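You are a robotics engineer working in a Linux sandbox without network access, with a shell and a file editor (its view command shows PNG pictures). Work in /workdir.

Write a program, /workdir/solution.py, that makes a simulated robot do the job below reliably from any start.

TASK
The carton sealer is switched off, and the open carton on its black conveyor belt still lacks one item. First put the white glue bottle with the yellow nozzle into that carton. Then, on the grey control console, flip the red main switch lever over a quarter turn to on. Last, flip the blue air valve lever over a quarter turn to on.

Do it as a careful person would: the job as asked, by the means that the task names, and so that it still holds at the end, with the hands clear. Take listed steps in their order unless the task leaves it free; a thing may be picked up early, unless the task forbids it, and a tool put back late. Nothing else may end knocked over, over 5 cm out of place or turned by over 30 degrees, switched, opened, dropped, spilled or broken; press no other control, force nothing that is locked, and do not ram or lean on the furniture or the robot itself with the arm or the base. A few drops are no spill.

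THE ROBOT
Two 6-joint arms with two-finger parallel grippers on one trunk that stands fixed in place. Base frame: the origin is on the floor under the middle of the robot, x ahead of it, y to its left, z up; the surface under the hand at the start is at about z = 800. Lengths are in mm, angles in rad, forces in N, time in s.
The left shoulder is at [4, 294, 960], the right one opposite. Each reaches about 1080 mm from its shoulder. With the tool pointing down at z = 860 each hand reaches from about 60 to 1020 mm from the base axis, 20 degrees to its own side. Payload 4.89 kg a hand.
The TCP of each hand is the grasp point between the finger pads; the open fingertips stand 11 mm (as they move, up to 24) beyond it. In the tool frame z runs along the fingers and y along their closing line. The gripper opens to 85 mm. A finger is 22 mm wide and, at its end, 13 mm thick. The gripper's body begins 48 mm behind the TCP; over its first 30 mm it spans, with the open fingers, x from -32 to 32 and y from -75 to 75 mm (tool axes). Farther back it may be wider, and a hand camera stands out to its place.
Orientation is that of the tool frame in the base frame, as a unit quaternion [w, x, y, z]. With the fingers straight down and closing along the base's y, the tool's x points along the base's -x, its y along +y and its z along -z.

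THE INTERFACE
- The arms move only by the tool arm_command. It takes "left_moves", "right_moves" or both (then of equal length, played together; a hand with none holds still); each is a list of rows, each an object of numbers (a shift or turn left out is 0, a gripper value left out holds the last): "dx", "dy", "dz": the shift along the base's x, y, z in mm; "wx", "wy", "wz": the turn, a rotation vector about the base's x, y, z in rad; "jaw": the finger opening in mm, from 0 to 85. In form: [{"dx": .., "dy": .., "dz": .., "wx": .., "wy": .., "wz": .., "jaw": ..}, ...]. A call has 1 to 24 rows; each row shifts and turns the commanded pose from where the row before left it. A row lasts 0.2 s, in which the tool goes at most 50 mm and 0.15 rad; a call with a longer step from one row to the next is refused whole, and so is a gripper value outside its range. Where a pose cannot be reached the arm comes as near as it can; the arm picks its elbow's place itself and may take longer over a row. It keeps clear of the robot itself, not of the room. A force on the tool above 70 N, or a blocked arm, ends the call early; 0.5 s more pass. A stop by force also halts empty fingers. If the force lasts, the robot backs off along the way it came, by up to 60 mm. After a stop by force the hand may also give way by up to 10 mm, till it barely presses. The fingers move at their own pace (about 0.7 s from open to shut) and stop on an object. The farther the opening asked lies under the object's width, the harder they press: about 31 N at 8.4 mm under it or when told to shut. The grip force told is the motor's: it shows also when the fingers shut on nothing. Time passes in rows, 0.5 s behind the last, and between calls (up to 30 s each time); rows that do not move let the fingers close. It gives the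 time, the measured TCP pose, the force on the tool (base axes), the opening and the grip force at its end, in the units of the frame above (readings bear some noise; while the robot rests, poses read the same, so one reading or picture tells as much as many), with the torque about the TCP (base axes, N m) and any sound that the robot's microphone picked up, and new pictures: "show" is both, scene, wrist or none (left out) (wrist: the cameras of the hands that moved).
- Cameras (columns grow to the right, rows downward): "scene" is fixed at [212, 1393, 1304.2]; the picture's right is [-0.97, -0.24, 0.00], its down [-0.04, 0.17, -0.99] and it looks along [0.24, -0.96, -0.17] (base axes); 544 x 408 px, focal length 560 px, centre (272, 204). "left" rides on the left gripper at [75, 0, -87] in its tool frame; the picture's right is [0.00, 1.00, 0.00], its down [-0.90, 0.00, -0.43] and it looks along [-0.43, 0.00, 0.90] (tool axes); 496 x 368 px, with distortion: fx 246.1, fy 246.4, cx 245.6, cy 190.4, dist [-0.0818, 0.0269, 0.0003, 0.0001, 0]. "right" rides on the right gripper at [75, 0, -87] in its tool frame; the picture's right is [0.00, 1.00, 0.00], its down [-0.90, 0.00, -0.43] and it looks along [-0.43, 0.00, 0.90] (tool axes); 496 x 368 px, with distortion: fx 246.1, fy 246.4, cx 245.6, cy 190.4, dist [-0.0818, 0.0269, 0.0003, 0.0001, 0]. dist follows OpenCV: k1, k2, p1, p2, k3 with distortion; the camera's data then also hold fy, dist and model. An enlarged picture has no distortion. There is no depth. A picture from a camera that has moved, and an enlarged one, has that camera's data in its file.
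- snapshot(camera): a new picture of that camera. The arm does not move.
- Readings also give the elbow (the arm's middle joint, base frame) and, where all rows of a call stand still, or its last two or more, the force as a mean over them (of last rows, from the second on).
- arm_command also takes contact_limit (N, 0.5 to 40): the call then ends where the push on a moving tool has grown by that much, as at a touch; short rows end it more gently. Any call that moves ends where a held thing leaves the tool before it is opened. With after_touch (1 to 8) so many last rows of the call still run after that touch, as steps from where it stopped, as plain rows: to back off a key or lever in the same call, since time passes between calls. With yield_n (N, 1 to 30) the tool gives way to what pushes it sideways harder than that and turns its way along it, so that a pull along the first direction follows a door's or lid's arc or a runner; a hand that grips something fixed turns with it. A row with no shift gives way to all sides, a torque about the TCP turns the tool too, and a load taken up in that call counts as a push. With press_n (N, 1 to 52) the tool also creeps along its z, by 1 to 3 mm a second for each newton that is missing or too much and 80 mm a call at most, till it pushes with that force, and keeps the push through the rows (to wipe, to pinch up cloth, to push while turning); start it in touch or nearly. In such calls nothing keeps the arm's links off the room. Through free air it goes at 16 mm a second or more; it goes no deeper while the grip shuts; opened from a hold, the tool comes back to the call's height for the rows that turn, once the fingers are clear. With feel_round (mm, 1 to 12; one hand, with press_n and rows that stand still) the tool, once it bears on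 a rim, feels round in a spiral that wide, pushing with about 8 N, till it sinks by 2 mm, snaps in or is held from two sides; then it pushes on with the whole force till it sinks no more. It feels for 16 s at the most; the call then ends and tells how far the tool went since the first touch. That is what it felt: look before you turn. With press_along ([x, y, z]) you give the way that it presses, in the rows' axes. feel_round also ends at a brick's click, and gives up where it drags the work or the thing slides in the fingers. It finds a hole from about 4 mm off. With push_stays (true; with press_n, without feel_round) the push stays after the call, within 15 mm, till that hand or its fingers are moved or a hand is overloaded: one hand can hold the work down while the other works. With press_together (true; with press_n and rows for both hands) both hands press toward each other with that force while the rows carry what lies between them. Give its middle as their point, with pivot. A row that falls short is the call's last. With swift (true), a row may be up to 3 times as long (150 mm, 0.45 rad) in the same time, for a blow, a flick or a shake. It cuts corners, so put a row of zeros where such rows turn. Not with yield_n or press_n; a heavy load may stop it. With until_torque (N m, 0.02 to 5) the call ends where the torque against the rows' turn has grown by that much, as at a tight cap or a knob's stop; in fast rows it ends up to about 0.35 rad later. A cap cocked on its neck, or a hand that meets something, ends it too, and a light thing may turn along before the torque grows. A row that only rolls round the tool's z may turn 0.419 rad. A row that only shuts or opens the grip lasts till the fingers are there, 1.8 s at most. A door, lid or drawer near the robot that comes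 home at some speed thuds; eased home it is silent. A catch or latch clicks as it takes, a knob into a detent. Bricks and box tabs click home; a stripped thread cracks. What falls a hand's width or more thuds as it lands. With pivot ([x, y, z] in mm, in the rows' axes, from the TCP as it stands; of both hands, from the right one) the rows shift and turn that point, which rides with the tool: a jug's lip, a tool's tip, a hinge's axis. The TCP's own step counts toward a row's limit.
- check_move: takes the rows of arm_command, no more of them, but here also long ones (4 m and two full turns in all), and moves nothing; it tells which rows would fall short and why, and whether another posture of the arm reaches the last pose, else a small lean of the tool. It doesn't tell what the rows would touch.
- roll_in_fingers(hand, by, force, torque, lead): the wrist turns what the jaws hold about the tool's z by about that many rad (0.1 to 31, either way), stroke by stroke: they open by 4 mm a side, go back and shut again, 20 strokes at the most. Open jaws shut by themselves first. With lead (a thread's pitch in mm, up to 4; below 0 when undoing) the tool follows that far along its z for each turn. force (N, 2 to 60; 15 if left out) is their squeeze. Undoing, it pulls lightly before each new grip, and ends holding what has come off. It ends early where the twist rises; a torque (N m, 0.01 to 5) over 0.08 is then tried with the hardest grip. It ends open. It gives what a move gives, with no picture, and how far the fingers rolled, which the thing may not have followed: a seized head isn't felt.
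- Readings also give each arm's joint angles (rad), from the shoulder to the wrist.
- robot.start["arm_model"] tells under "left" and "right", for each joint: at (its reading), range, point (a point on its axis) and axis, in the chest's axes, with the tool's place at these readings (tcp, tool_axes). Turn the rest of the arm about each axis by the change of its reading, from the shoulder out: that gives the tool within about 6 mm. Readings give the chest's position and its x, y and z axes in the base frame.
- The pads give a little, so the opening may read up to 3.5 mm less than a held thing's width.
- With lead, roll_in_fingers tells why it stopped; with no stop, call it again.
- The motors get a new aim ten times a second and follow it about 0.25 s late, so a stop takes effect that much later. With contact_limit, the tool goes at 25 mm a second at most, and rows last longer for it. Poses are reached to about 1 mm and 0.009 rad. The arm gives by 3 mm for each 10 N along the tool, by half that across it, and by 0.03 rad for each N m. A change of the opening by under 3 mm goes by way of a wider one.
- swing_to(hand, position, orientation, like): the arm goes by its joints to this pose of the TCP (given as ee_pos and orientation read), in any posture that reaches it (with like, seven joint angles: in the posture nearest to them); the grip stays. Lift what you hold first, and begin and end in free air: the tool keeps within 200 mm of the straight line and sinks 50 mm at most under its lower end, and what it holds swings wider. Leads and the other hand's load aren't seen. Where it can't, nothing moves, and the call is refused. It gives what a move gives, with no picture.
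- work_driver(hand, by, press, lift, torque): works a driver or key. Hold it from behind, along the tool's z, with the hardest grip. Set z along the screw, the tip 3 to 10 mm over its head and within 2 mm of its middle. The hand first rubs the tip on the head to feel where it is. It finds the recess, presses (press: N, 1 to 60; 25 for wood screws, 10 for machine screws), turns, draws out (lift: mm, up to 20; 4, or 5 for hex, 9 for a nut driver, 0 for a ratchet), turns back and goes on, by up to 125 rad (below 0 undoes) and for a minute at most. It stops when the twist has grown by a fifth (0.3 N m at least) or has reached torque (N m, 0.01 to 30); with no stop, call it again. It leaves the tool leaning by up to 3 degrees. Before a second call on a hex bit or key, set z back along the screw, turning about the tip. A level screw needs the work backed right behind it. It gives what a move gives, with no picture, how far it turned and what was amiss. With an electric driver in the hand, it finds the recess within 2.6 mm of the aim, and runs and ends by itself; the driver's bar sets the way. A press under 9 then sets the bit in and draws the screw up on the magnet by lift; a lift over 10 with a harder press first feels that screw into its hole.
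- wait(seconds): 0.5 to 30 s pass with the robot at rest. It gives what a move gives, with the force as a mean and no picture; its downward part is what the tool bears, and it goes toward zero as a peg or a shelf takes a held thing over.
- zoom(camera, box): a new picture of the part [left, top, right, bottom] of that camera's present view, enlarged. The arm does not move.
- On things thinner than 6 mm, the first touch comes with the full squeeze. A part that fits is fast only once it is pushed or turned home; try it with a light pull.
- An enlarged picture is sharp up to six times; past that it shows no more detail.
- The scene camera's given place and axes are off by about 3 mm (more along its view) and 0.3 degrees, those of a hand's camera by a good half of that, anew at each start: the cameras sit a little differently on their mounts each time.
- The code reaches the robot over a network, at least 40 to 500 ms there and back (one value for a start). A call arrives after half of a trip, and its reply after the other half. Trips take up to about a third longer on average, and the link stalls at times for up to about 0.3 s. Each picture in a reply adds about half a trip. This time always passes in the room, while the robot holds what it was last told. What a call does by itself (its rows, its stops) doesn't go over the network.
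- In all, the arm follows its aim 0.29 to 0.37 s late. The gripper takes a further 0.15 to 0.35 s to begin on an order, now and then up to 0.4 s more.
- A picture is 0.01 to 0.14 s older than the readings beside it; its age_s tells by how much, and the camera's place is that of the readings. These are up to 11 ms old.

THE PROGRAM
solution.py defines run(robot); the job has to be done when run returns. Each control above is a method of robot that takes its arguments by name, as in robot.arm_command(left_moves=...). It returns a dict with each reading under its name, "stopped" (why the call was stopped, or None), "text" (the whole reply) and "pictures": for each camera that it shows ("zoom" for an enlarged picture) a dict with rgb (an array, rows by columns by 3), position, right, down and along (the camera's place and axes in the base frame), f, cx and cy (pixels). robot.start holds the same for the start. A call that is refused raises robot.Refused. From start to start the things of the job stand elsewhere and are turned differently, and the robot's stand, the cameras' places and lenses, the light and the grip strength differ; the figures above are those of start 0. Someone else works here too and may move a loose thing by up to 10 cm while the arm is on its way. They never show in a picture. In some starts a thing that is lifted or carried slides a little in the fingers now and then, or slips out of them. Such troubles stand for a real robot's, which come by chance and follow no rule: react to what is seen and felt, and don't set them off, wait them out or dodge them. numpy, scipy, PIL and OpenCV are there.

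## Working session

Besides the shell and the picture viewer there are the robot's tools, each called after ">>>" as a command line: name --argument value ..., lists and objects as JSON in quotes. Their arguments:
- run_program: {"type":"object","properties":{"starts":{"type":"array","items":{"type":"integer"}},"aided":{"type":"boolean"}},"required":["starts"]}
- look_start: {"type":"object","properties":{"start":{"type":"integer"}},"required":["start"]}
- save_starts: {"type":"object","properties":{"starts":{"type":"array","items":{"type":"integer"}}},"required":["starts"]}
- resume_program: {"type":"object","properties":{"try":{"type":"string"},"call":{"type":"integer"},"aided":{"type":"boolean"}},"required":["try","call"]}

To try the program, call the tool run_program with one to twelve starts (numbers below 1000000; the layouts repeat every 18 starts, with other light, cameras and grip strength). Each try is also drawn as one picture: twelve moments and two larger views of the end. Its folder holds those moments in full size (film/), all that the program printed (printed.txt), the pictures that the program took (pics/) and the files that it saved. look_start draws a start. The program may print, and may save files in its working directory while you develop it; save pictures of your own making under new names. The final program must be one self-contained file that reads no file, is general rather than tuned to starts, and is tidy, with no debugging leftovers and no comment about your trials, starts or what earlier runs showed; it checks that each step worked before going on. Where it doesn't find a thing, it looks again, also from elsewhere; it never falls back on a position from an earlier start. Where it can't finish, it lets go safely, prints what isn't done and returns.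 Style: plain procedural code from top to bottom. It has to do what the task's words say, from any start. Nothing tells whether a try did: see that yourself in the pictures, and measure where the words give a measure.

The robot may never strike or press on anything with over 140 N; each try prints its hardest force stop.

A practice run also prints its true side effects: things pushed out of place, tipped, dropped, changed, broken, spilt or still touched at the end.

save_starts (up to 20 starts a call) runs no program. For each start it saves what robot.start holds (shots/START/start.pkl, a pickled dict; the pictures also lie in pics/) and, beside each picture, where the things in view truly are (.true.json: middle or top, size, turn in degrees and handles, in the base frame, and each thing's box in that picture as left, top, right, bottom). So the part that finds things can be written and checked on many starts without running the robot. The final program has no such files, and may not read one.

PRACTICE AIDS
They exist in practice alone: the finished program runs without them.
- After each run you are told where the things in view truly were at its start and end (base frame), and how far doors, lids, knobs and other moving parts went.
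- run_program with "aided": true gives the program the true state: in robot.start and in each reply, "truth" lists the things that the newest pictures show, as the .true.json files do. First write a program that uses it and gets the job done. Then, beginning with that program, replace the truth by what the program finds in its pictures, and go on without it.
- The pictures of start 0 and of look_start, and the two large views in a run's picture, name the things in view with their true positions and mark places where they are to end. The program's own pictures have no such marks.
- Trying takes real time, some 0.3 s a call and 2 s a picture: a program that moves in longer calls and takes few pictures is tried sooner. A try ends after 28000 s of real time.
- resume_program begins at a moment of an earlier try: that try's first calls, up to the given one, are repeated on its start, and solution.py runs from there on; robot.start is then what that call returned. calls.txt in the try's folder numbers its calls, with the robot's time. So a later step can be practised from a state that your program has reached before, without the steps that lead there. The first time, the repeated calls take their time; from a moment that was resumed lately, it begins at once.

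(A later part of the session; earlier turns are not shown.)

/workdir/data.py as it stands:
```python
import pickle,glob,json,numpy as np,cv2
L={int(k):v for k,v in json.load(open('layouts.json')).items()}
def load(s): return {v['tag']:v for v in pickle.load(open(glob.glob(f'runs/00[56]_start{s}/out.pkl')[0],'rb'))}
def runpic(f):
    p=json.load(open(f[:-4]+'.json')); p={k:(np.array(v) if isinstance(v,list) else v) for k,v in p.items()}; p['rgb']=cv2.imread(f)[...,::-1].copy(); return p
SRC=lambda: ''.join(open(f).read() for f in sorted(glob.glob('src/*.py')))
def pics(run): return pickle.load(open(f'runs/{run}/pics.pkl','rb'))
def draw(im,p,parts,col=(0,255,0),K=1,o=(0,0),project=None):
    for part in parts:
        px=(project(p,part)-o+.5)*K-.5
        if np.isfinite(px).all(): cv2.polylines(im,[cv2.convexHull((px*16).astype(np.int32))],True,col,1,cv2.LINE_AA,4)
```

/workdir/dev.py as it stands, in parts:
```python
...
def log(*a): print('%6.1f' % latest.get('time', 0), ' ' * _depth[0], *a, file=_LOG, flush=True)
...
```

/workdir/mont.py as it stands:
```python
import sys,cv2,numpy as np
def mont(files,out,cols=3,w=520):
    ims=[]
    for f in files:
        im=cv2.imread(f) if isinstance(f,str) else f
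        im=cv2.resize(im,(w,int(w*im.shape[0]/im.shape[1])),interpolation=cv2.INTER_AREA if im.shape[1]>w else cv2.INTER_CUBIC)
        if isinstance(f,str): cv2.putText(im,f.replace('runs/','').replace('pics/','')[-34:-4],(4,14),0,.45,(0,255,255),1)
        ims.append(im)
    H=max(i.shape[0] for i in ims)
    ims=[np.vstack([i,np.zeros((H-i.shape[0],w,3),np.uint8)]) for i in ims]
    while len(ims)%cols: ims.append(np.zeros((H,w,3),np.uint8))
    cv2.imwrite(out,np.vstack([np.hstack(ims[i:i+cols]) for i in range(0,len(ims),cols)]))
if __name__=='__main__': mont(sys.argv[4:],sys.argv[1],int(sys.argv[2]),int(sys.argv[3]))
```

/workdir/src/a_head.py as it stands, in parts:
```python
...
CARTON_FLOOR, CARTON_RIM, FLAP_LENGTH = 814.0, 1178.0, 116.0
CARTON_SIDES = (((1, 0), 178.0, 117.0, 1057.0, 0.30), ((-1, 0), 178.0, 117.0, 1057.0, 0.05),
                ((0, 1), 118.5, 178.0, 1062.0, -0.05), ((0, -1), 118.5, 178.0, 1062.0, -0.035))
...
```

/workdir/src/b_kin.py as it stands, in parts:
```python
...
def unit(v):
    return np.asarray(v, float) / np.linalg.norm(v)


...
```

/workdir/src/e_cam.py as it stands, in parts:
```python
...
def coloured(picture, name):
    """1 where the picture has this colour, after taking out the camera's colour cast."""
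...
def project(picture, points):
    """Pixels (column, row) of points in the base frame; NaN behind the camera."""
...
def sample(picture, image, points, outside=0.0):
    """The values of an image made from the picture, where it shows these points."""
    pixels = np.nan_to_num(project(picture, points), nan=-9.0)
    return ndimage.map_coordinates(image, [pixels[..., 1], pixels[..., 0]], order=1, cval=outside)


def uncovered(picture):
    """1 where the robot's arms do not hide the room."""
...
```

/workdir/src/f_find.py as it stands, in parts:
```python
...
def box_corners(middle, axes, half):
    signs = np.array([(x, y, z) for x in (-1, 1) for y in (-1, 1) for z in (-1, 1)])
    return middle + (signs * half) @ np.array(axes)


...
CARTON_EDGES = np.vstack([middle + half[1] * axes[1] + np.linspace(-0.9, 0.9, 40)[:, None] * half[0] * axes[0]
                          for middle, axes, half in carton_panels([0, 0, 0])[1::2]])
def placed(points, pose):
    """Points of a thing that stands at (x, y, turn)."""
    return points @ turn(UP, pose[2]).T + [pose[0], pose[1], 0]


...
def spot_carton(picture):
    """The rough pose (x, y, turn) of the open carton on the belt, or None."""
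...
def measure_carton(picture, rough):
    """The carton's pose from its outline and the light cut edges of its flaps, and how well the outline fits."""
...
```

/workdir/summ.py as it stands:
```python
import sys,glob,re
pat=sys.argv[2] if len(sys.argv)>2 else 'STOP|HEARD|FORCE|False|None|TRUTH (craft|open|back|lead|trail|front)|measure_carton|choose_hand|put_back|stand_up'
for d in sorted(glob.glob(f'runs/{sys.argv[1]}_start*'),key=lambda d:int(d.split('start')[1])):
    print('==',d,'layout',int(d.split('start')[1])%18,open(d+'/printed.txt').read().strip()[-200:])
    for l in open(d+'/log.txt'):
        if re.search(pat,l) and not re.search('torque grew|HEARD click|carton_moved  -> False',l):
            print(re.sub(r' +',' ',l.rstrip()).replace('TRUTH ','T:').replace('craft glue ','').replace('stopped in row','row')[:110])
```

>>> run_program --starts '[1,2,3,4,5,6,7,11]' --aided true

```text
start 1: the program ran to its end; ended at 197 s after 101 calls; force stops 0; side effects: none; picture: runs/012_start1/film.png
truly, at the start (base frame, mm): craft glue bottle middle [388.0, 417.0, 887.0], turned 3.0 degrees; main switch middle [590.0, -120.0, 872.0], turned to 0.0 degrees (shut 0.0, open 90.0); air valve middle [590.0, -200.0, 872.0], turned to 0.0 degrees (shut 0.0, open 90.0); stop button middle [505.0, -170.0, 866.0], slid to -0.0 (shut 0.0, open 5.0); reset button middle [505.0, -225.0, 866.0], slid to -0.0 (shut 0.0, open 5.0); start button middle [505.0, -115.0, 866.0], slid to -0.0 (shut 0.0, open 5.0); jog button middle [505.0, -280.0, 866.0], slid to -0.0 (shut 0.0, open 5.0); speed dial middle [590.0, -275.0, 872.0], turned to 45.0 degrees (shut 0.0, open 90.0); back flap of the open carton middle [826.0, -98.0, 1120.0], turned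 to -3.0 degrees (shut 90.0, open 0.0); arm button middle [505.0, -335.0, 866.0], slid to -0.0 (shut 0.0, open 5.0); counter zero button middle [505.0, -390.0, 866.0], slid to -0.0 (shut 0.0, open 5.0)
truly, at the end (base frame, mm): craft glue bottle middle [905.0, -33.0, 901.0], turned -25.0 degrees; open carton top [946.0, -80.0, 814.0], turned 99.0 degrees; main switch middle [590.0, -120.0, 872.0], turned to 90.0 degrees (shut 0.0, open 90.0); air valve middle [590.0, -200.0, 872.0], turned to 90.0 degrees (shut 0.0, open 90.0)
truly, parts that move: main switch turns from 0 (shut) to 90 (open) degrees: 0 at the start, 0 to 90 on the way, 90 at the end; air valve turns from 0 (shut) to 90 (open) degrees: 0 at the start, 0 to 90 on the way, 90 at the end; stop button slides from 0 (shut) to 5 (open) mm: -0 at the start, -0 to -0 on the way, -0 at the end; reset button slides from 0 (shut) to 5 (open) mm: -0 at the start, -0 to -0 on the way, -0 at the end; start button slides from 0 (shut) to 5 (open) mm: -0 at the start, -0 to -0 on the way, -0 at the end; jog button slides from 0 (shut) to 5 (open) mm: -0 at the start, -0 to -0 on the way, -0 at the end; speed dial turns from 0 (shut) to 90 (open) degrees: 45 at the start, 45 to 45 on the way, 45 at the end; back flap of the open carton turns from 90 (shut) to 0 (open) degrees: -3 at the start, -3 to -1.6 on the way, -1.7 at the end
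Done.

start 2: the program ran to its end; ended at 178 s after 97 calls; force stops 0; side effects: none; picture: runs/012_start2/film.png
truly, at the start (base frame, mm): craft glue bottle middle [301.0, 348.0, 887.0], turned -165.0 degrees; main switch middle [640.0, -120.0, 872.0], turned to 0.0 degrees (shut 0.0, open 90.0); air valve middle [640.0, -200.0, 872.0], turned to 0.0 degrees (shut 0.0, open 90.0)
truly, at the end (base frame, mm): craft glue bottle middle [806.0, 132.0, 901.0], turned 120.0 degrees; open carton top [932.0, 80.0, 814.0], turned -11.0 degrees; main switch middle [640.0, -120.0, 872.0], turned to 90.0 degrees (shut 0.0, open 90.0); air valve middle [640.0, -200.0, 872.0], turned to 90.0 degrees (shut 0.0, open 90.0)
truly, parts that move: main switch turns from 0 (shut) to 90 (open) degrees: 0 at the start, 0 to 90 on the way, 90 at the end; air valve turns from 0 (shut) to 90 (open) degrees: 0 at the start, 0 to 90 on the way, 90 at the end; trailing flap of the open carton turns from 90 (shut) to 0 (open) degrees: 3 at the start, 3 to 3 on the way, 3 at the end; back flap of the open carton turns from 90 (shut) to 0 (open) degrees: -3 at the start, -3 to -3 on the way, -3 at the end; front flap of the open carton turns from 90 (shut) to 0 (open) degrees: -2 at the start, -2 to -2 on the way, -2 at the end; leading flap of the open carton turns from 90 (shut) to 0 (open) degrees: 17 at the start, 17 to 17 on the way, 17 at the end; start button slides from 0 (shut) to 5 (open) mm: -0 at the start, -0 to -0 on the way, -0 at the end; stop button slides from 0 (shut) to 5 (open) mm: -0 at the start, -0 to -0 on the way, -0 at the end
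Done.

start 3: the program ran to its end; ended at 102 s after 56 calls; force stops 0; side effects: none; picture: runs/012_start3/film.png
truly, at the start (base frame, mm): craft glue bottle middle [430.0, 96.0, 887.0], turned 10.0 degrees; main switch middle [640.0, -70.0, 872.0], turned to 0.0 degrees (shut 0.0, open 90.0); air valve middle [640.0, -150.0, 872.0], turned to 0.0 degrees (shut 0.0, open 90.0)
truly, at the end (base frame, mm): craft glue bottle middle [496.0, -5.0, 831.0], turned -96.0 degrees; open carton top [968.0, 151.0, 814.0], turned 76.0 degrees; main switch middle [640.0, -70.0, 872.0], turned to 0.0 degrees (shut 0.0, open 90.0); air valve middle [640.0, -150.0, 872.0], turned to 0.0 degrees (shut 0.0, open 90.0)
truly, parts that move: main switch turns from 0 (shut) to 90 (open) degrees: 0 at the start, 0 to 0 on the way, 0 at the end; air valve turns from 0 (shut) to 90 (open) degrees: 0 at the start, 0 to 0 on the way, 0 at the end; back flap of the open carton turns from 90 (shut) to 0 (open) degrees: -3 at the start, -3 to -3 on the way, -3 at the end; leading flap of the open carton turns from 90 (shut) to 0 (open) degrees: 17 at the start, 17 to 17 on the way, 17 at the end; trailing flap of the open carton turns from 90 (shut) to 0 (open) degrees: 3 at the start, 3 to 3 on the way, 3 at the end; start button slides from 0 (shut) to 5 (open) mm: -0 at the start, -0 to -0 on the way, -0 at the end; stop button slides from 0 (shut) to 5 (open) mm: -0 at the start, -0 to -0 on the way, -0 at the end; reset button slides from 0 (shut) to 5 (open) mm: -0 at the start, -0 to -0 on the way, -0 at the end
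Not done: the glue bottle is not in the carton; the main switch is not on; the air valve is not on.

start 4: the program ran to its end; ended at 192 s after 108 calls; force stops 0; side effects: none; picture: runs/012_start4/film.png
truly, at the start (base frame, mm): craft glue bottle middle [377.0, 535.0, 887.0], turned 54.0 degrees; main switch middle [640.0, -20.0, 872.0], turned to 0.0 degrees (shut 0.0, open 90.0); air valve middle [640.0, -100.0, 872.0], turned to 0.0 degrees (shut 0.0, open 90.0); light bulb box middle [555.0, 301.0, 859.0], turned -82.0 degrees
truly, at the end (base frame, mm): craft glue bottle middle [948.0, 21.0, 901.0], turned 13.0 degrees; open carton top [999.0, 3.0, 814.0], turned -174.0 degrees; main switch middle [640.0, -20.0, 872.0], turned to 90.0 degrees (shut 0.0, open 90.0); air valve middle [640.0, -100.0, 872.0], turned to 90.0 degrees (shut 0.0, open 90.0)
truly, parts that move: main switch turns from 0 (shut) to 90 (open) degrees: 0 at the start, 0 to 90 on the way, 90 at the end; air valve turns from 0 (shut) to 90 (open) degrees: 0 at the start, 0 to 90 on the way, 90 at the end; leading flap of the open carton turns from 90 (shut) to 0 (open) degrees: 17 at the start, 16 to 17 on the way, 16 at the end; front flap of the open carton turns from 90 (shut) to 0 (open) degrees: -2 at the start, -2.5 to -2 on the way, -2.5 at the end; back flap of the open carton turns from 90 (shut) to 0 (open) degrees: -3 at the start, -3 to -3 on the way, -3 at the end; trailing flap of the open carton turns from 90 (shut) to 0 (open) degrees: 3 at the start, 3 to 3 on the way, 3 at the end; speed dial turns from 0 (shut) to 90 (open) degrees: 45 at the start, 45 to 45 on the way, 45 at the end; start button slides from 0 (shut) to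 5 (open) mm: -0 at the start, -0 to -0 on the way, -0 at the end
Done.

start 5: the program ran to its end; ended at 177 s after 97 calls; force stops 0; side effects: none; picture: runs/012_start5/film.png
truly, at the start (base frame, mm): craft glue bottle middle [381.0, 25.0, 887.0], turned -23.0 degrees; main switch middle [640.0, -20.0, 872.0], turned to 0.0 degrees (shut 0.0, open 90.0); air valve middle [640.0, -100.0, 872.0], turned to 0.0 degrees (shut 0.0, open 90.0)
truly, at the end (base frame, mm): craft glue bottle middle [842.0, 251.0, 901.0], turned 10.0 degrees; open carton top [909.0, 166.0, 814.0], turned -64.0 degrees; main switch middle [640.0, -20.0, 872.0], turned to 90.0 degrees (shut 0.0, open 90.0); air valve middle [640.0, -100.0, 872.0], turned to 90.0 degrees (shut 0.0, open 90.0); front emergency stop middle [565.0, -355.0, 886.0], slid to 0.0 (shut 0.0, open 8.0); speed dial middle [640.0, -175.0, 872.0], turned to 45.0 degrees (shut 0.0, open 90.0); arm button middle [555.0, -235.0, 866.0], slid to -0.0 (shut 0.0, open 5.0); counter zero button middle [555.0, -290.0, 866.0], slid to -0.0 (shut 0.0, open 5.0); jog button middle [555.0, -180.0, 866.0], slid to -0.0 (shut 0.0, open 5.0); reset button middle [555.0, -125.0, 866.0], slid to -0.0 (shut 0.0, open 5.0); stop button middle [555.0, -70.0, 866.0], slid to -0.0 (shut 0.0, open 5.0); start button middle [555.0, -15.0, 866.0], slid to -0.0 (shut 0.0, open 5.0); front flap of the open carton middle [801.0, 113.0, 1120.0], turned to -2.0 degrees (shut 90.0, open 0.0)
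truly, parts that move: main switch turns from 0 (shut) to 90 (open) degrees: 0 at the start, 0 to 90 on the way, 90 at the end; air valve turns from 0 (shut) to 90 (open) degrees: 0 at the start, 0 to 90 on the way, 90 at the end; front flap of the open carton turns from 90 (shut) to 0 (open) degrees: -2 at the start, -2 to -2 on the way, -2 at the end; trailing flap of the open carton turns from 90 (shut) to 0 (open) degrees: 3 at the start, 3 to 3 on the way, 3 at the end; back flap of the open carton turns from 90 (shut) to 0 (open) degrees: -3 at the start, -3 to -3 on the way, -3 at the end; leading flap of the open carton turns from 90 (shut) to 0 (open) degrees: 17 at the start, 17 to 17 on the way, 17 at the end; start button slides from 0 (shut) to 5 (open) mm: -0 at the start, -0 to -0 on the way, -0 at the end; stop button slides from 0 (shut) to 5 (open) mm: -0 at the start, -0 to -0 on the way, -0 at the end
Done.

start 6: the program ran to its end; ended at 191 s after 96 calls; force stops 0; side effects: none; picture: runs/012_start6/film.png
truly, at the start (base frame, mm): craft glue bottle middle [315.0, 476.0, 887.0], turned -140.0 degrees; main switch middle [640.0, -20.0, 872.0], turned to 0.0 degrees (shut 0.0, open 90.0); air valve middle [640.0, -100.0, 872.0], turned to 0.0 degrees (shut 0.0, open 90.0); front flap of the open carton middle [800.0, 256.0, 1120.0], turned to -2.0 degrees (shut 90.0, open 0.0); light bulb box middle [555.0, 304.0, 859.0], turned -82.0 degrees; light bulb box middle [560.0, 404.0, 859.0], turned -96.0 degrees; trailing flap of the open carton middle [858.0, 460.0, 1115.0], turned to 3.0 degrees (shut 90.0, open 0.0); box of wood screws middle [560.0, 174.0, 826.0], turned -87.0 degrees
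truly, at the end (base frame, mm): craft glue bottle middle [851.0, 360.0, 901.0], turned 179.0 degrees; open carton top [914.0, 294.0, 814.0], turned -71.0 degrees; main switch middle [640.0, -20.0, 872.0], turned to 90.0 degrees (shut 0.0, open 90.0); air valve middle [640.0, -100.0, 872.0], turned to 90.0 degrees (shut 0.0, open 90.0); front emergency stop middle [565.0, -355.0, 886.0], slid to 0.0 (shut 0.0, open 8.0); speed dial middle [640.0, -175.0, 872.0], turned to 45.0 degrees (shut 0.0, open 90.0); arm button middle [555.0, -235.0, 866.0], slid to -0.0 (shut 0.0, open 5.0); counter zero button middle [555.0, -290.0, 866.0], slid to -0.0 (shut 0.0, open 5.0); jog button middle [555.0, -180.0, 866.0], slid to -0.0 (shut 0.0, open 5.0); reset button middle [555.0, -125.0, 866.0], slid to -0.0 (shut 0.0, open 5.0); stop button middle [555.0, -70.0, 866.0], slid to -0.0 (shut 0.0, open 5.0); start button middle [555.0, -15.0, 866.0], slid to -0.0 (shut 0.0, open 5.0)
truly, parts that move: main switch turns from 0 (shut) to 90 (open) degrees: 0 at the start, 0 to 90 on the way, 90 at the end; air valve turns from 0 (shut) to 90 (open) degrees: 0 at the start, 0 to 90 on the way, 90 at the end; front flap of the open carton turns from 90 (shut) to 0 (open) degrees: -2 at the start, -2 to -2 on the way, -2 at the end; trailing flap of the open carton turns from 90 (shut) to 0 (open) degrees: 3 at the start, 3 to 3 on the way, 3 at the end; back flap of the open carton turns from 90 (shut) to 0 (open) degrees: -3 at the start, -3 to -3 on the way, -3 at the end; leading flap of the open carton turns from 90 (shut) to 0 (open) degrees: 17 at the start, 17 to 17 on the way, 17 at the end; jog button slides from 0 (shut) to 5 (open) mm: -0 at the start, -0 to -0 on the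 way, -0 at the end; arm button slides from 0 (shut) to 5 (open) mm: -0 at the start, -0 to -0 on the way, -0 at the end
Done.

start 7: the program ran to its end; ended at 186 s after 97 calls; force stops 0; side effects: none; picture: runs/012_start7/film.png
truly, at the start (base frame, mm): craft glue bottle middle [379.0, 3.0, 887.0], turned -87.0 degrees; main switch middle [590.0, -70.0, 872.0], turned to 0.0 degrees (shut 0.0, open 90.0); air valve middle [590.0, -150.0, 872.0], turned to 0.0 degrees (shut 0.0, open 90.0); light bulb box middle [474.0, 190.0, 859.0], turned -82.0 degrees; trailing flap of the open carton middle [749.0, 13.0, 1115.0], turned to 3.0 degrees (shut 90.0, open 0.0)
truly, at the end (base frame, mm): craft glue bottle middle [788.0, 49.0, 901.0], turned -31.0 degrees; open carton top [924.0, 22.0, 814.0], turned 3.0 degrees; main switch middle [590.0, -70.0, 872.0], turned to 90.0 degrees (shut 0.0, open 90.0); air valve middle [590.0, -150.0, 872.0], turned to 90.0 degrees (shut 0.0, open 90.0)
truly, parts that move: main switch turns from 0 (shut) to 90 (open) degrees: 0 at the start, 0 to 90 on the way, 90 at the end; air valve turns from 0 (shut) to 90 (open) degrees: 0 at the start, 0 to 90 on the way, 90 at the end; trailing flap of the open carton turns from 90 (shut) to 0 (open) degrees: 3 at the start, 3 to 3 on the way, 3 at the end; back flap of the open carton turns from 90 (shut) to 0 (open) degrees: -3 at the start, -3 to -2.8 on the way, -2.8 at the end; front flap of the open carton turns from 90 (shut) to 0 (open) degrees: -2 at the start, -2 to -2 on the way, -2 at the end; start button slides from 0 (shut) to 5 (open) mm: -0 at the start, -0 to -0 on the way, -0 at the end; stop button slides from 0 (shut) to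 5 (open) mm: -0 at the start, -0 to -0 on the way, -0 at the end; reset button slides from 0 (shut) to 5 (open) mm: -0 at the start, -0 to -0 on the way, -0 at the end
Done.

start 11: the program ran to its end; ended at 164 s after 96 calls; force stops 0; side effects: none; picture: runs/012_start11/film.png
truly, at the start (base frame, mm): craft glue bottle middle [394.0, 261.0, 887.0], turned -56.0 degrees; main switch middle [640.0, -70.0, 872.0], turned to 0.0 degrees (shut 0.0, open 90.0); air valve middle [640.0, -150.0, 872.0], turned to 0.0 degrees (shut 0.0, open 90.0)
truly, at the end (base frame, mm): craft glue bottle middle [878.0, 122.0, 901.0], turned -34.0 degrees; open carton top [989.0, 85.0, 814.0], turned -170.0 degrees; main switch middle [640.0, -70.0, 872.0], turned to 90.0 degrees (shut 0.0, open 90.0); air valve middle [640.0, -150.0, 872.0], turned to 90.0 degrees (shut 0.0, open 90.0)
truly, parts that move: main switch turns from 0 (shut) to 90 (open) degrees: 0 at the start, 0 to 90 on the way, 90 at the end; air valve turns from 0 (shut) to 90 (open) degrees: 0 at the start, 0 to 90 on the way, 90 at the end; leading flap of the open carton turns from 90 (shut) to 0 (open) degrees: 17 at the start, 15.9 to 17 on the way, 15.9 at the end; front flap of the open carton turns from 90 (shut) to 0 (open) degrees: -2 at the start, -2 to -1.9 on the way, -1.9 at the end; start button slides from 0 (shut) to 5 (open) mm: -0 at the start, -0 to -0 on the way, -0 at the end; stop button slides from 0 (shut) to 5 (open) mm: -0 at the start, -0 to -0 on the way, -0 at the end; back flap of the open carton turns from 90 (shut) to 0 (open) degrees: -3 at the start, -3 to -3 on the way, -3 at the end; trailing flap of the open carton turns from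 90 (shut) to 0 (open) degrees: 3 at the start, 3 to 3 on the way, 3 at the end
Done.
```

```bash
cd /workdir && python3 summ.py 012; sed -n 8,60p runs/012_start3/log.txt
```

```text
== runs/012_start1 layout 1 Done.
 0.0 T:bottle [388. 417. 887. 3. 0.]
 25.2 T:open cartonF [946. -80. 0. 99. 0.]
 25.2 measure_carton -> ([946.25 -80.59 1.72],0.85) (1.3s)
 25.2 choose_hand -> left
 62.7 T:bottle in hand [-21.45 -1.7 59.11]
 93.4 T:bottle in hand [-23.73 -0.81 58.35]
 104.9 T:bottle [906. -31. 902. -25. 1.]
 178.8 FORCE right [-12.1, -8.0, 6.8] [0.07, 0.11, 0.02]
== runs/012_start2 layout 2 Done.
 0.0 T:bottle [ 301. 348. 887. -165. 0.]
 25.2 T:open cartonF [932. 80. 0. -11. 0.]
 25.2 measure_carton -> ([928.05 81.16 -0.18],0.92) (1.2s)
 25.2 choose_hand -> left
 47.6 T:bottle in hand [19.23 0.7 60.21]
 86.8 STOP row 11 (left hand): the force on the tool changed by as muc [807.9, 132.3, 965.5] [400.6, -399.9, 1
 88.7 T:bottle [806. 132. 901. 120. 0.]
== runs/012_start3 layout 3 Not done: the glue bottle is not in the carton; the main switch is not on; the air valve is not on.
 0.0 T:bottle [430. 96. 887. 10. 0.]
 24.4 T:open cartonF [968. 151. 0. 76. 0.]
 24.4 measure_carton -> ([968.48 151.76 1.32],0.83) (1.3s)
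 24.4 choose_hand -> left
 49.3 T:bottle in hand [-5.96 1.29 63.61]
 58.7 STOP row 4 (left hand): the held thing left the tool; the comman [430.8, 93.8, 1128.7] [399.7, -399.8, 1
 58.7 HEARD thud
 58.7 T:bottle [496. -5. 831. -96. 90.]
 60.7 put_back -> None
 60.7 bring_in -> False
 70.4 spot_standing -> None
 73.5 spot_standing -> None
 77.3 spot_standing -> None
 81.1 spot_standing -> None
 83.6 spot_standing -> None
 83.6 find_bottle -> None
 91.5 shows_bottle_in -> False
 91.5 pack_bottle -> False (8.2s)
== runs/012_start4 layout 4 Done.
 0.0 T:bottle [377. 535. 887. 54. 0.]
 25.7 T:open cartonF [ 999. 3. 0. -174. 0.]
 25.7 measure_carton -> ([995.2 3.96 3.24],0.88) (1.0s)
 25.7 choose_hand -> left
 62.0 T:bottle in hand [-18.91 1.85 61.57]
 103.1 T:bottle [948. 23. 902. 13. 1.]
== runs/012_start5 layout 5 Done.
 0.0 T:bottle [381. 25. 887. -23. 0.]
 25.6 T:open cartonF [909. 166. 0. -64. 0.]
 25.6 measure_carton -> ([910.96 167.77 5.17],0.91) (1.5s)
 25.6 choose_hand -> left
 49.6 T:bottle in hand [-16.63 0.82 61.11]
 87.8 STOP row 10 (left hand): the force on the tool changed by as muc [842.8, 251.2, 965.4] [400.3, -399.9, 1
 89.5 T:bottle [842. 251. 901. 10. 0.]
 176.8 STOP row 8 (right hand): the arm was blocked; the commanded pose [399.6, 679.8, 1399.7] [609.7, -246.5,
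== runs/012_start6 layout 6 Done.
 0.0 T:bottle [ 315. 476. 887. -140. 0.]
 28.2 T:open cartonF [914. 294. 0. -71. 0.]
 28.2 measure_carton -> ([916.28 291.99 5.03],0.93) (1.0s)
 28.2 plan_release (right) -> None
 28.2 choose_hand -> left
 57.0 T:bottle in hand [-18.13 1.83 60.85]
 97.6 STOP row 10 (left hand): the force on the tool changed by as muc [852.0, 359.7, 965.7] [399.3, -399.1, 1
 99.4 T:bottle [851. 360. 901. 179. 0.]
 191.0 STOP row 8 (right hand): the arm was blocked; the commanded pose [400.3, 679.6, 1399.7] [609.0, -246.3,
== runs/012_start7 layout 7 Done.
 0.0 T:bottle [379. 3. 887. -87. 0.]
 25.0 T:open cartonF [924. 22. 0. 3. 0.]
 25.0 measure_carton -> ([922.97 20.84 0.05],0.91)
 25.0 choose_hand -> left
 51.4 T:bottle in hand [ 8.82 -0.87 62.66]
 90.8 T:bottle [788. 49. 901. -31. 0.]
 137.7 FORCE right [14.8, 2.7, -5.3] [-0.11, 0.09, 0.04]
 166.5 FORCE right [-11.7, -5.5, 2.7] [-0.03, -0.25, 0.02]
== runs/012_start11 layout 11 Done.
 0.0 T:bottle [394. 261. 887. -56. 0.]
 23.2 T:open cartonF [ 989. 85. 0. -170. 0.]
 23.2 measure_carton -> ([985.24 83.67 3.31],0.89)
 23.2 choose_hand -> left
 47.1 T:bottle in hand [ 1.43 -1.31 64.27]
 78.7 T:bottle [877. 122. 902. -34. 0.]
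  24.4    measure_carton  -> ([968.48 151.76   1.32],0.83) (1.3s)
  24.4   find_carton  -> [968.48 151.76   1.32] (2.4s)
  24.4   plan_release (left) -> ([0.09 1.14 0.2  1.42 1.52 2.32],23.81) (1.8s)
  24.4   plan_release (right) -> ([ 0.37  1.    0.2   1.7   1.49 -0.1 ],201.28) (1.6s)
  24.4   choose_hand  -> left 
  32.0    width left 70.2 z 1470.7
  41.9    spot_standing  -> [430.19  95.17 941.  ] 
  43.5    spot_standing  -> [430.09  94.56 941.  ] 
  47.3    spot_standing  -> [430.04  93.94 941.  ] 
  49.3    width left 29.7 z 951.9
  49.3    TRUTH craft glue bottle in hand [-5.96  1.29 63.61]
  49.3   grip_cap  -> True 
  49.3    cap_in_hand  -> 1.51 
  51.4    cap_in_hand  -> 1.66 
  53.2    cap_in_hand  -> 1.07 
  55.0    cap_in_hand  -> 1.47 
  56.5    cap_in_hand  -> 1.44 
  58.7    STOP stopped in row 4 (left hand): the held thing left the tool; the comman [430.8, 93.8, 1128.7] [399.7, -399.8, 1399.7]
  58.7    HEARD thud
  58.7    width left 0.2 z 1128.7
  58.7    TRUTH craft glue bottle [496.  -5. 831. -96.  90.]
  60.7     width left 70.0 z 1128.6
  60.7    put_back  -> None 
  60.7   bring_in  -> False 
  70.4    spot_standing  -> None 
  73.5    spot_standing  -> None 
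  77.3    spot_standing  -> None 
  81.1    spot_standing  -> None 
  83.6    spot_standing  -> None 
  83.6   find_bottle  -> None 
  91.5   shows_bottle_in  -> False 
  91.5  pack_bottle  -> False (8.2s)
```

View /workdir/runs/012_start3/film.png

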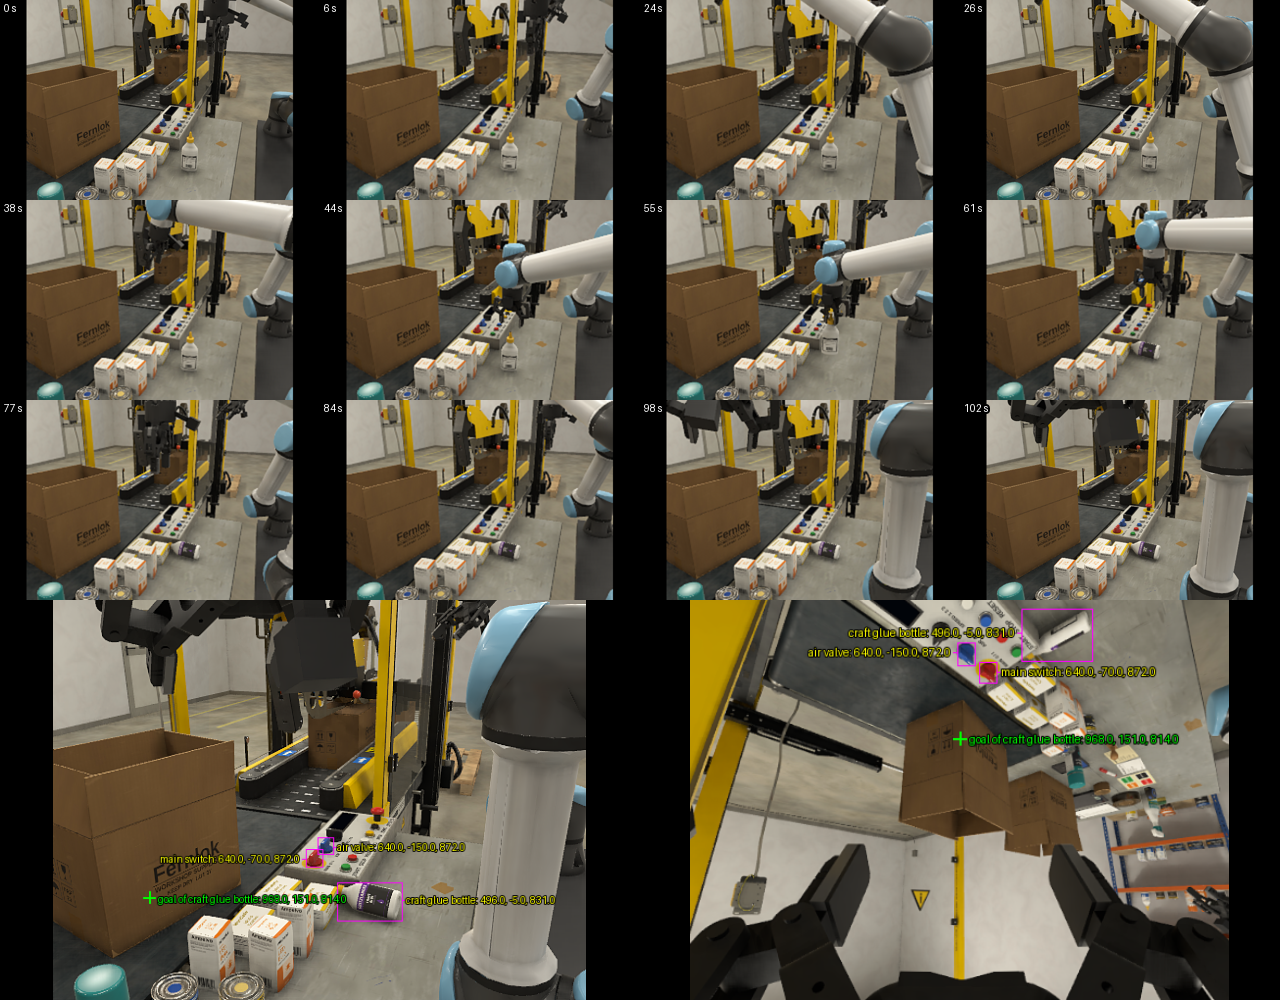

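```bash
cd /workdir && grep STOP runs/012_start5/log.txt | tail -1; tail -4 runs/012_start5/calls.txt | cut -c1-200; ls runs/012_start5/film; cat > v.py <<'E'
from data import *
from mont import mont
exec(SRC())
ims=[]
for run,i in (('012_start5',0),('012_start5',1),('012_start5',-7),('012_start6',0),('012_start7',0),('012_start7',1)):
    p=pics(run)[i]; im=p['rgb'][...,::-1].copy(); s=int(run.split('start')[1]); mx,my=L[s]['main']
    draw(im,p,[box_corners([mx-10,my-420,1300],np.eye(3),[20,20,500])],project=project)
    draw(im,p,[box_corners([mx-10,my-420,z],np.eye(3),[20,20,1]) for z in (800,900,1000,1100)],project=project)
    ims.append(im)
import glob
ims+= [sorted(glob.glob('runs/012_start5/film/*'))[-1],sorted(glob.glob('runs/012_start6/film/*'))[-1]]
mont(ims,'view/a.png',4,480)
E
python3 v.py
```

```text
 176.8  STOP stopped in row 8 (right hand): the arm was blocked; the commanded pose [399.6, 679.8, 1399.7] [609.7, -246.5, 1204.7]
94 171.3 s arm_command
95 172.4 s arm_command
96 174.4 s arm_command
97 176.8 s arm_command
00_0s.png
01_14s.png
02_33s.png
03_47s.png
04_60s.png
05_73s.png
06_90s.png
07_102s.png
08_117s.png
09_134s.png
10_162s.png
11_177s.png
```

View /workdir/view/a.png

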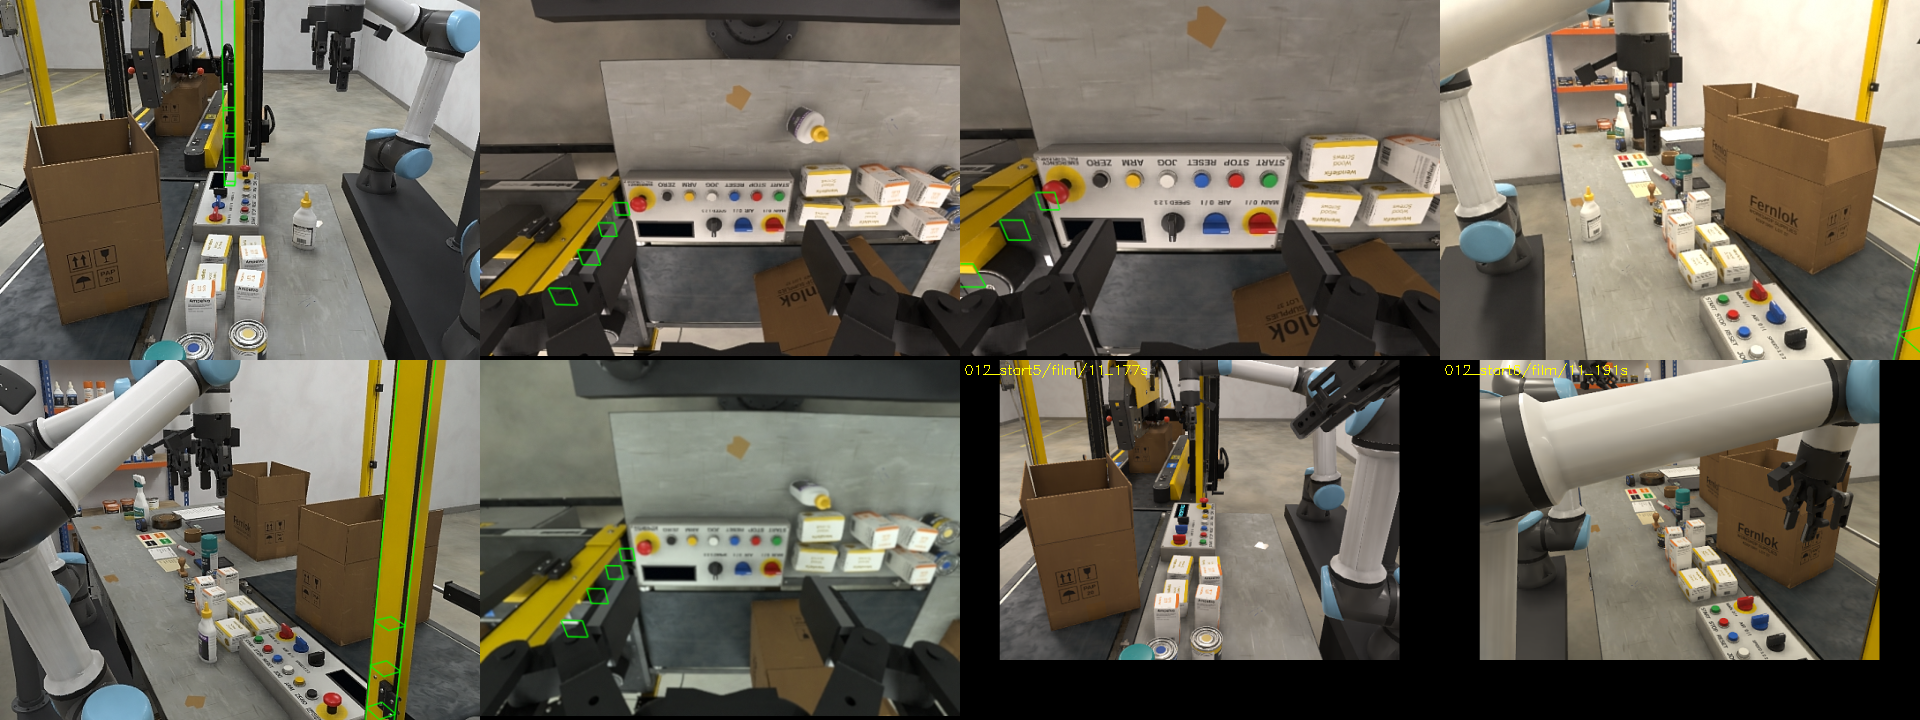

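```bash
cd /workdir && cat > v.py <<'E'
from data import *
exec(SRC())
np.set_printoptions(precision=2,suppress=True,linewidth=200)
# post: share of yellow along vertical lines, all views of all layouts
xs=np.arange(-140,30,5); ys=np.arange(-520,-340,5); acc=np.ones((len(xs),len(ys))); n=0; S=0;N=0
for s in range(18):
    d=load(s); mx,my=L[s]['main']
    G=np.array([[[(mx+x,my+y,z) for z in range(900,1250,25)] for y in ys] for x in xs],float)
    for tag,cam in (('start','scene'),('start','right'),('c1','left'),('c2','left')):
        p=d[tag]['pics'][cam]; v=sample(p,coloured(p,'yellow'),G,np.nan)
        S=S+np.nansum(v,-1); N=N+np.isfinite(v).sum(-1)
R=S/np.maximum(N,1); i,j=np.where(R>0.8*R.max()); print(R.max(),'x',xs[i].min(),xs[i].max(),'y',ys[j].min(),ys[j].max())
# carton: where the ridges lie relative to the model's edges
P=[(s,load(s)['c2']['pics']['left']) for s in range(18)]
for r in ['011_start0','011_start16']+[f'012_start{k}' for k in (1,2,3,4,5,6,7,11)]: P.append((int(r.split('start')[1]),pics(r)[6]))
A=[[] for _ in range(4)]
for s,p in P:
    c=np.array([*L[s]['carton'][:2],np.radians(L[s]['carton'][2])]); coloured(p,'brown')
    light=np.log(p['hsv'][...,2]+.1); rid=cv2.GaussianBlur(np.minimum(cv2.morphologyEx(light,cv2.MORPH_TOPHAT,np.ones((7,7))),.5),(0,0),1.2)
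    for k in range(4):
        out=np.array([*CARTON_SIDES[k][0],0]); e=CARTON_EDGES[40*k:40*k+40]; o=np.arange(-12,12.1,.5)
        v=np.array([sample(p,rid,placed(e+t*out,c)).mean() for t in o])
        view=unit(placed(e,c).mean(0)-p['position']); tan=(view@placed(out,[0,0,c[2]]))/-view[2]
        if v.max()>.15: A[k].append((o[v.argmax()],tan))
for k in range(4):
    a=np.array(A[k]); co=np.linalg.lstsq(np.c_[np.ones(len(a)),a[:,1]],a[:,0],rcond=None)[0]; print(k,len(a),'offset,height err',co,'rms',np.std(a[:,0]-co[0]-co[1]*a[:,1]))
E
python3 v.py
```

```text
0.7955757829585347 x -75 -30 y -520 -410
0 22 offset,height err [ 1.99 -2.56] rms 1.7781243383521181
1 19 offset,height err [ 1.07 -1.78] rms 1.7278327452664213
2 21 offset,height err [ 0.27 -0.33] rms 1.3445059460676179
3 20 offset,height err [-0.4   2.16] rms 1.0950490564602007
```

```bash
cd /workdir && sed -i 's/CARTON_SIDES = (((1, 0), 178.0, 117.0, 1057.0, 0.30), ((-1, 0), 178.0, 117.0, 1057.0, 0.05),/CARTON_SIDES = (((1, 0), 179.0, 117.0, 1057.0, 0.30), ((-1, 0), 179.0, 117.0, 1057.0, 0.05),/' src/a_head.py && cat > v.py <<'E'
from data import *
exec(SRC())
np.set_printoptions(precision=1,suppress=True,linewidth=200)
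U=uncovered(pics('011_start0')[6])
P=[]
for r in ['011_start0','011_start16']+[f'012_start{k}' for k in (1,2,3,4,5,6,7,11)]: P.append((int(r.split('start')[1]),*pics(r)[5:7]))
for s in (8,9,10,12,13,14,15,17):
    d=load(s); a,b=d['c1']['pics']['left'],d['c2']['pics']['left']; a['uncovered']=b['uncovered']=U; P.append((s,a,b))
E=[]
for s,a,b in P:
    c=np.array([*L[s]['carton'][:2],np.radians(L[s]['carton'][2])])
    def err(x): e=x-c; e[2]=np.degrees((e[2]+np.pi)%(2*np.pi)-np.pi); return e
    r=spot_carton(a); m,sc=measure_carton(b,r); m2,sc2=measure_carton(a,m)
    E.append(np.r_[err(m),err(m2),(err(m)+err(m2))/2]); print(s,E[-1],'%.2f %.2f'%(sc,sc2))
E=np.array(E); print(E.mean(0)); print(E.std(0))
E
python3 v.py
```

```text
0 [-2.  -1.7  0.6  2.7 -2.   0.6  0.3 -1.9  0.6] 0.90 0.86
16 [-0.   1.5  0.3  1.5 -3.1 -0.   0.7 -0.8  0.2] 0.84 0.94
1 [ 0.3 -1.4 -0.3  4.2 -1.5  0.4  2.2 -1.5  0.1] 0.85 0.90
2 [-3.5  0.9  0.3  8.5 -1.8  0.9  2.5 -0.4  0.6] 0.92 0.94
3 [ 0.5  0.5 -0.4  0.7  0.5 -1.6  0.6  0.5 -1. ] 0.83 0.93
4 [-2.7  1.1 -0.5 10.3 -7.4 -2.2  3.8 -3.2 -1.4] 0.88 0.93
5 [ 2.   1.5  0.4  1.2 -2.6 -0.   1.6 -0.6  0.2] 0.91 0.88
6 [ 1.9 -1.3 -0.6 -3.6  0.2 -0.4 -0.9 -0.5 -0.5] 0.92 0.76
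7 [-0.1 -0.9  0.1  6.  -5.3 -2.5  2.9 -3.1 -1.2] 0.91 0.92
11 [ -2.8  -1.3  -0.2  15.1  -8.2 176.2   6.1  -4.7  88. ] 0.89 0.92
8 [ 1.3 -0.2  0.4 -0.5 -2.2 -0.5  0.4 -1.2 -0.1] 0.86 0.89
9 [ 1.2 -0.   0.3 -1.1 -0.2 -0.5  0.  -0.1 -0.1] 0.80 0.94
10 [ 0.7 -2.7  0.9  0.5 -1.2  0.   0.6 -2.   0.5] 0.81 0.93
12 [ 0.7 -2.2 -0.4  1.  -1.   0.   0.8 -1.6 -0.2] 0.81 0.95
13 [-4.   2.1  0.4  3.1 -0.3  0.3 -0.5  0.9  0.4] 0.94 0.81
14 [ 0.  -2.3 -0.6  0.9 -1.4 -0.7  0.5 -1.9 -0.6] 0.85 0.74
15 [-0.3 -3.7  0.6  2.9 -0.3  0.9  1.3 -2.   0.8] 0.86 0.92
17 [ 1.5  0.9  0.5 -0.7 -0.8 -0.   0.4  0.1  0.3] 0.86 0.93
[-0.3 -0.5  0.1  2.9 -2.1  9.5  1.3 -1.3  4.8]
[ 1.8  1.6  0.5  4.4  2.4 40.4  1.6  1.4 20.2]
```

```bash
cd /workdir && cat > v.py <<'E'
from data import *
from mont import mont
exec(SRC())
P=pics('012_start3'); ims=[];ms=[]
for p in [P[i] for i in (-7,-6,-3,-2)]:
    c=project(p,[520,-5,830]); h=70;K=3
    for src,lst in ((p['rgb'][...,::-1].copy(),ims),(np.dstack([coloured(p,'yellow')*255]*3).astype(np.uint8),ms)):
        lst.append(cv2.resize(cv2.getRectSubPix(src,(2*h+1,2*h-29),tuple(map(float,c))),None,fx=K,fy=K,interpolation=cv2.INTER_CUBIC))
mont(ims+ms,'view/a.png',4,420)
E
python3 v.py
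```

```text
(no output)
```

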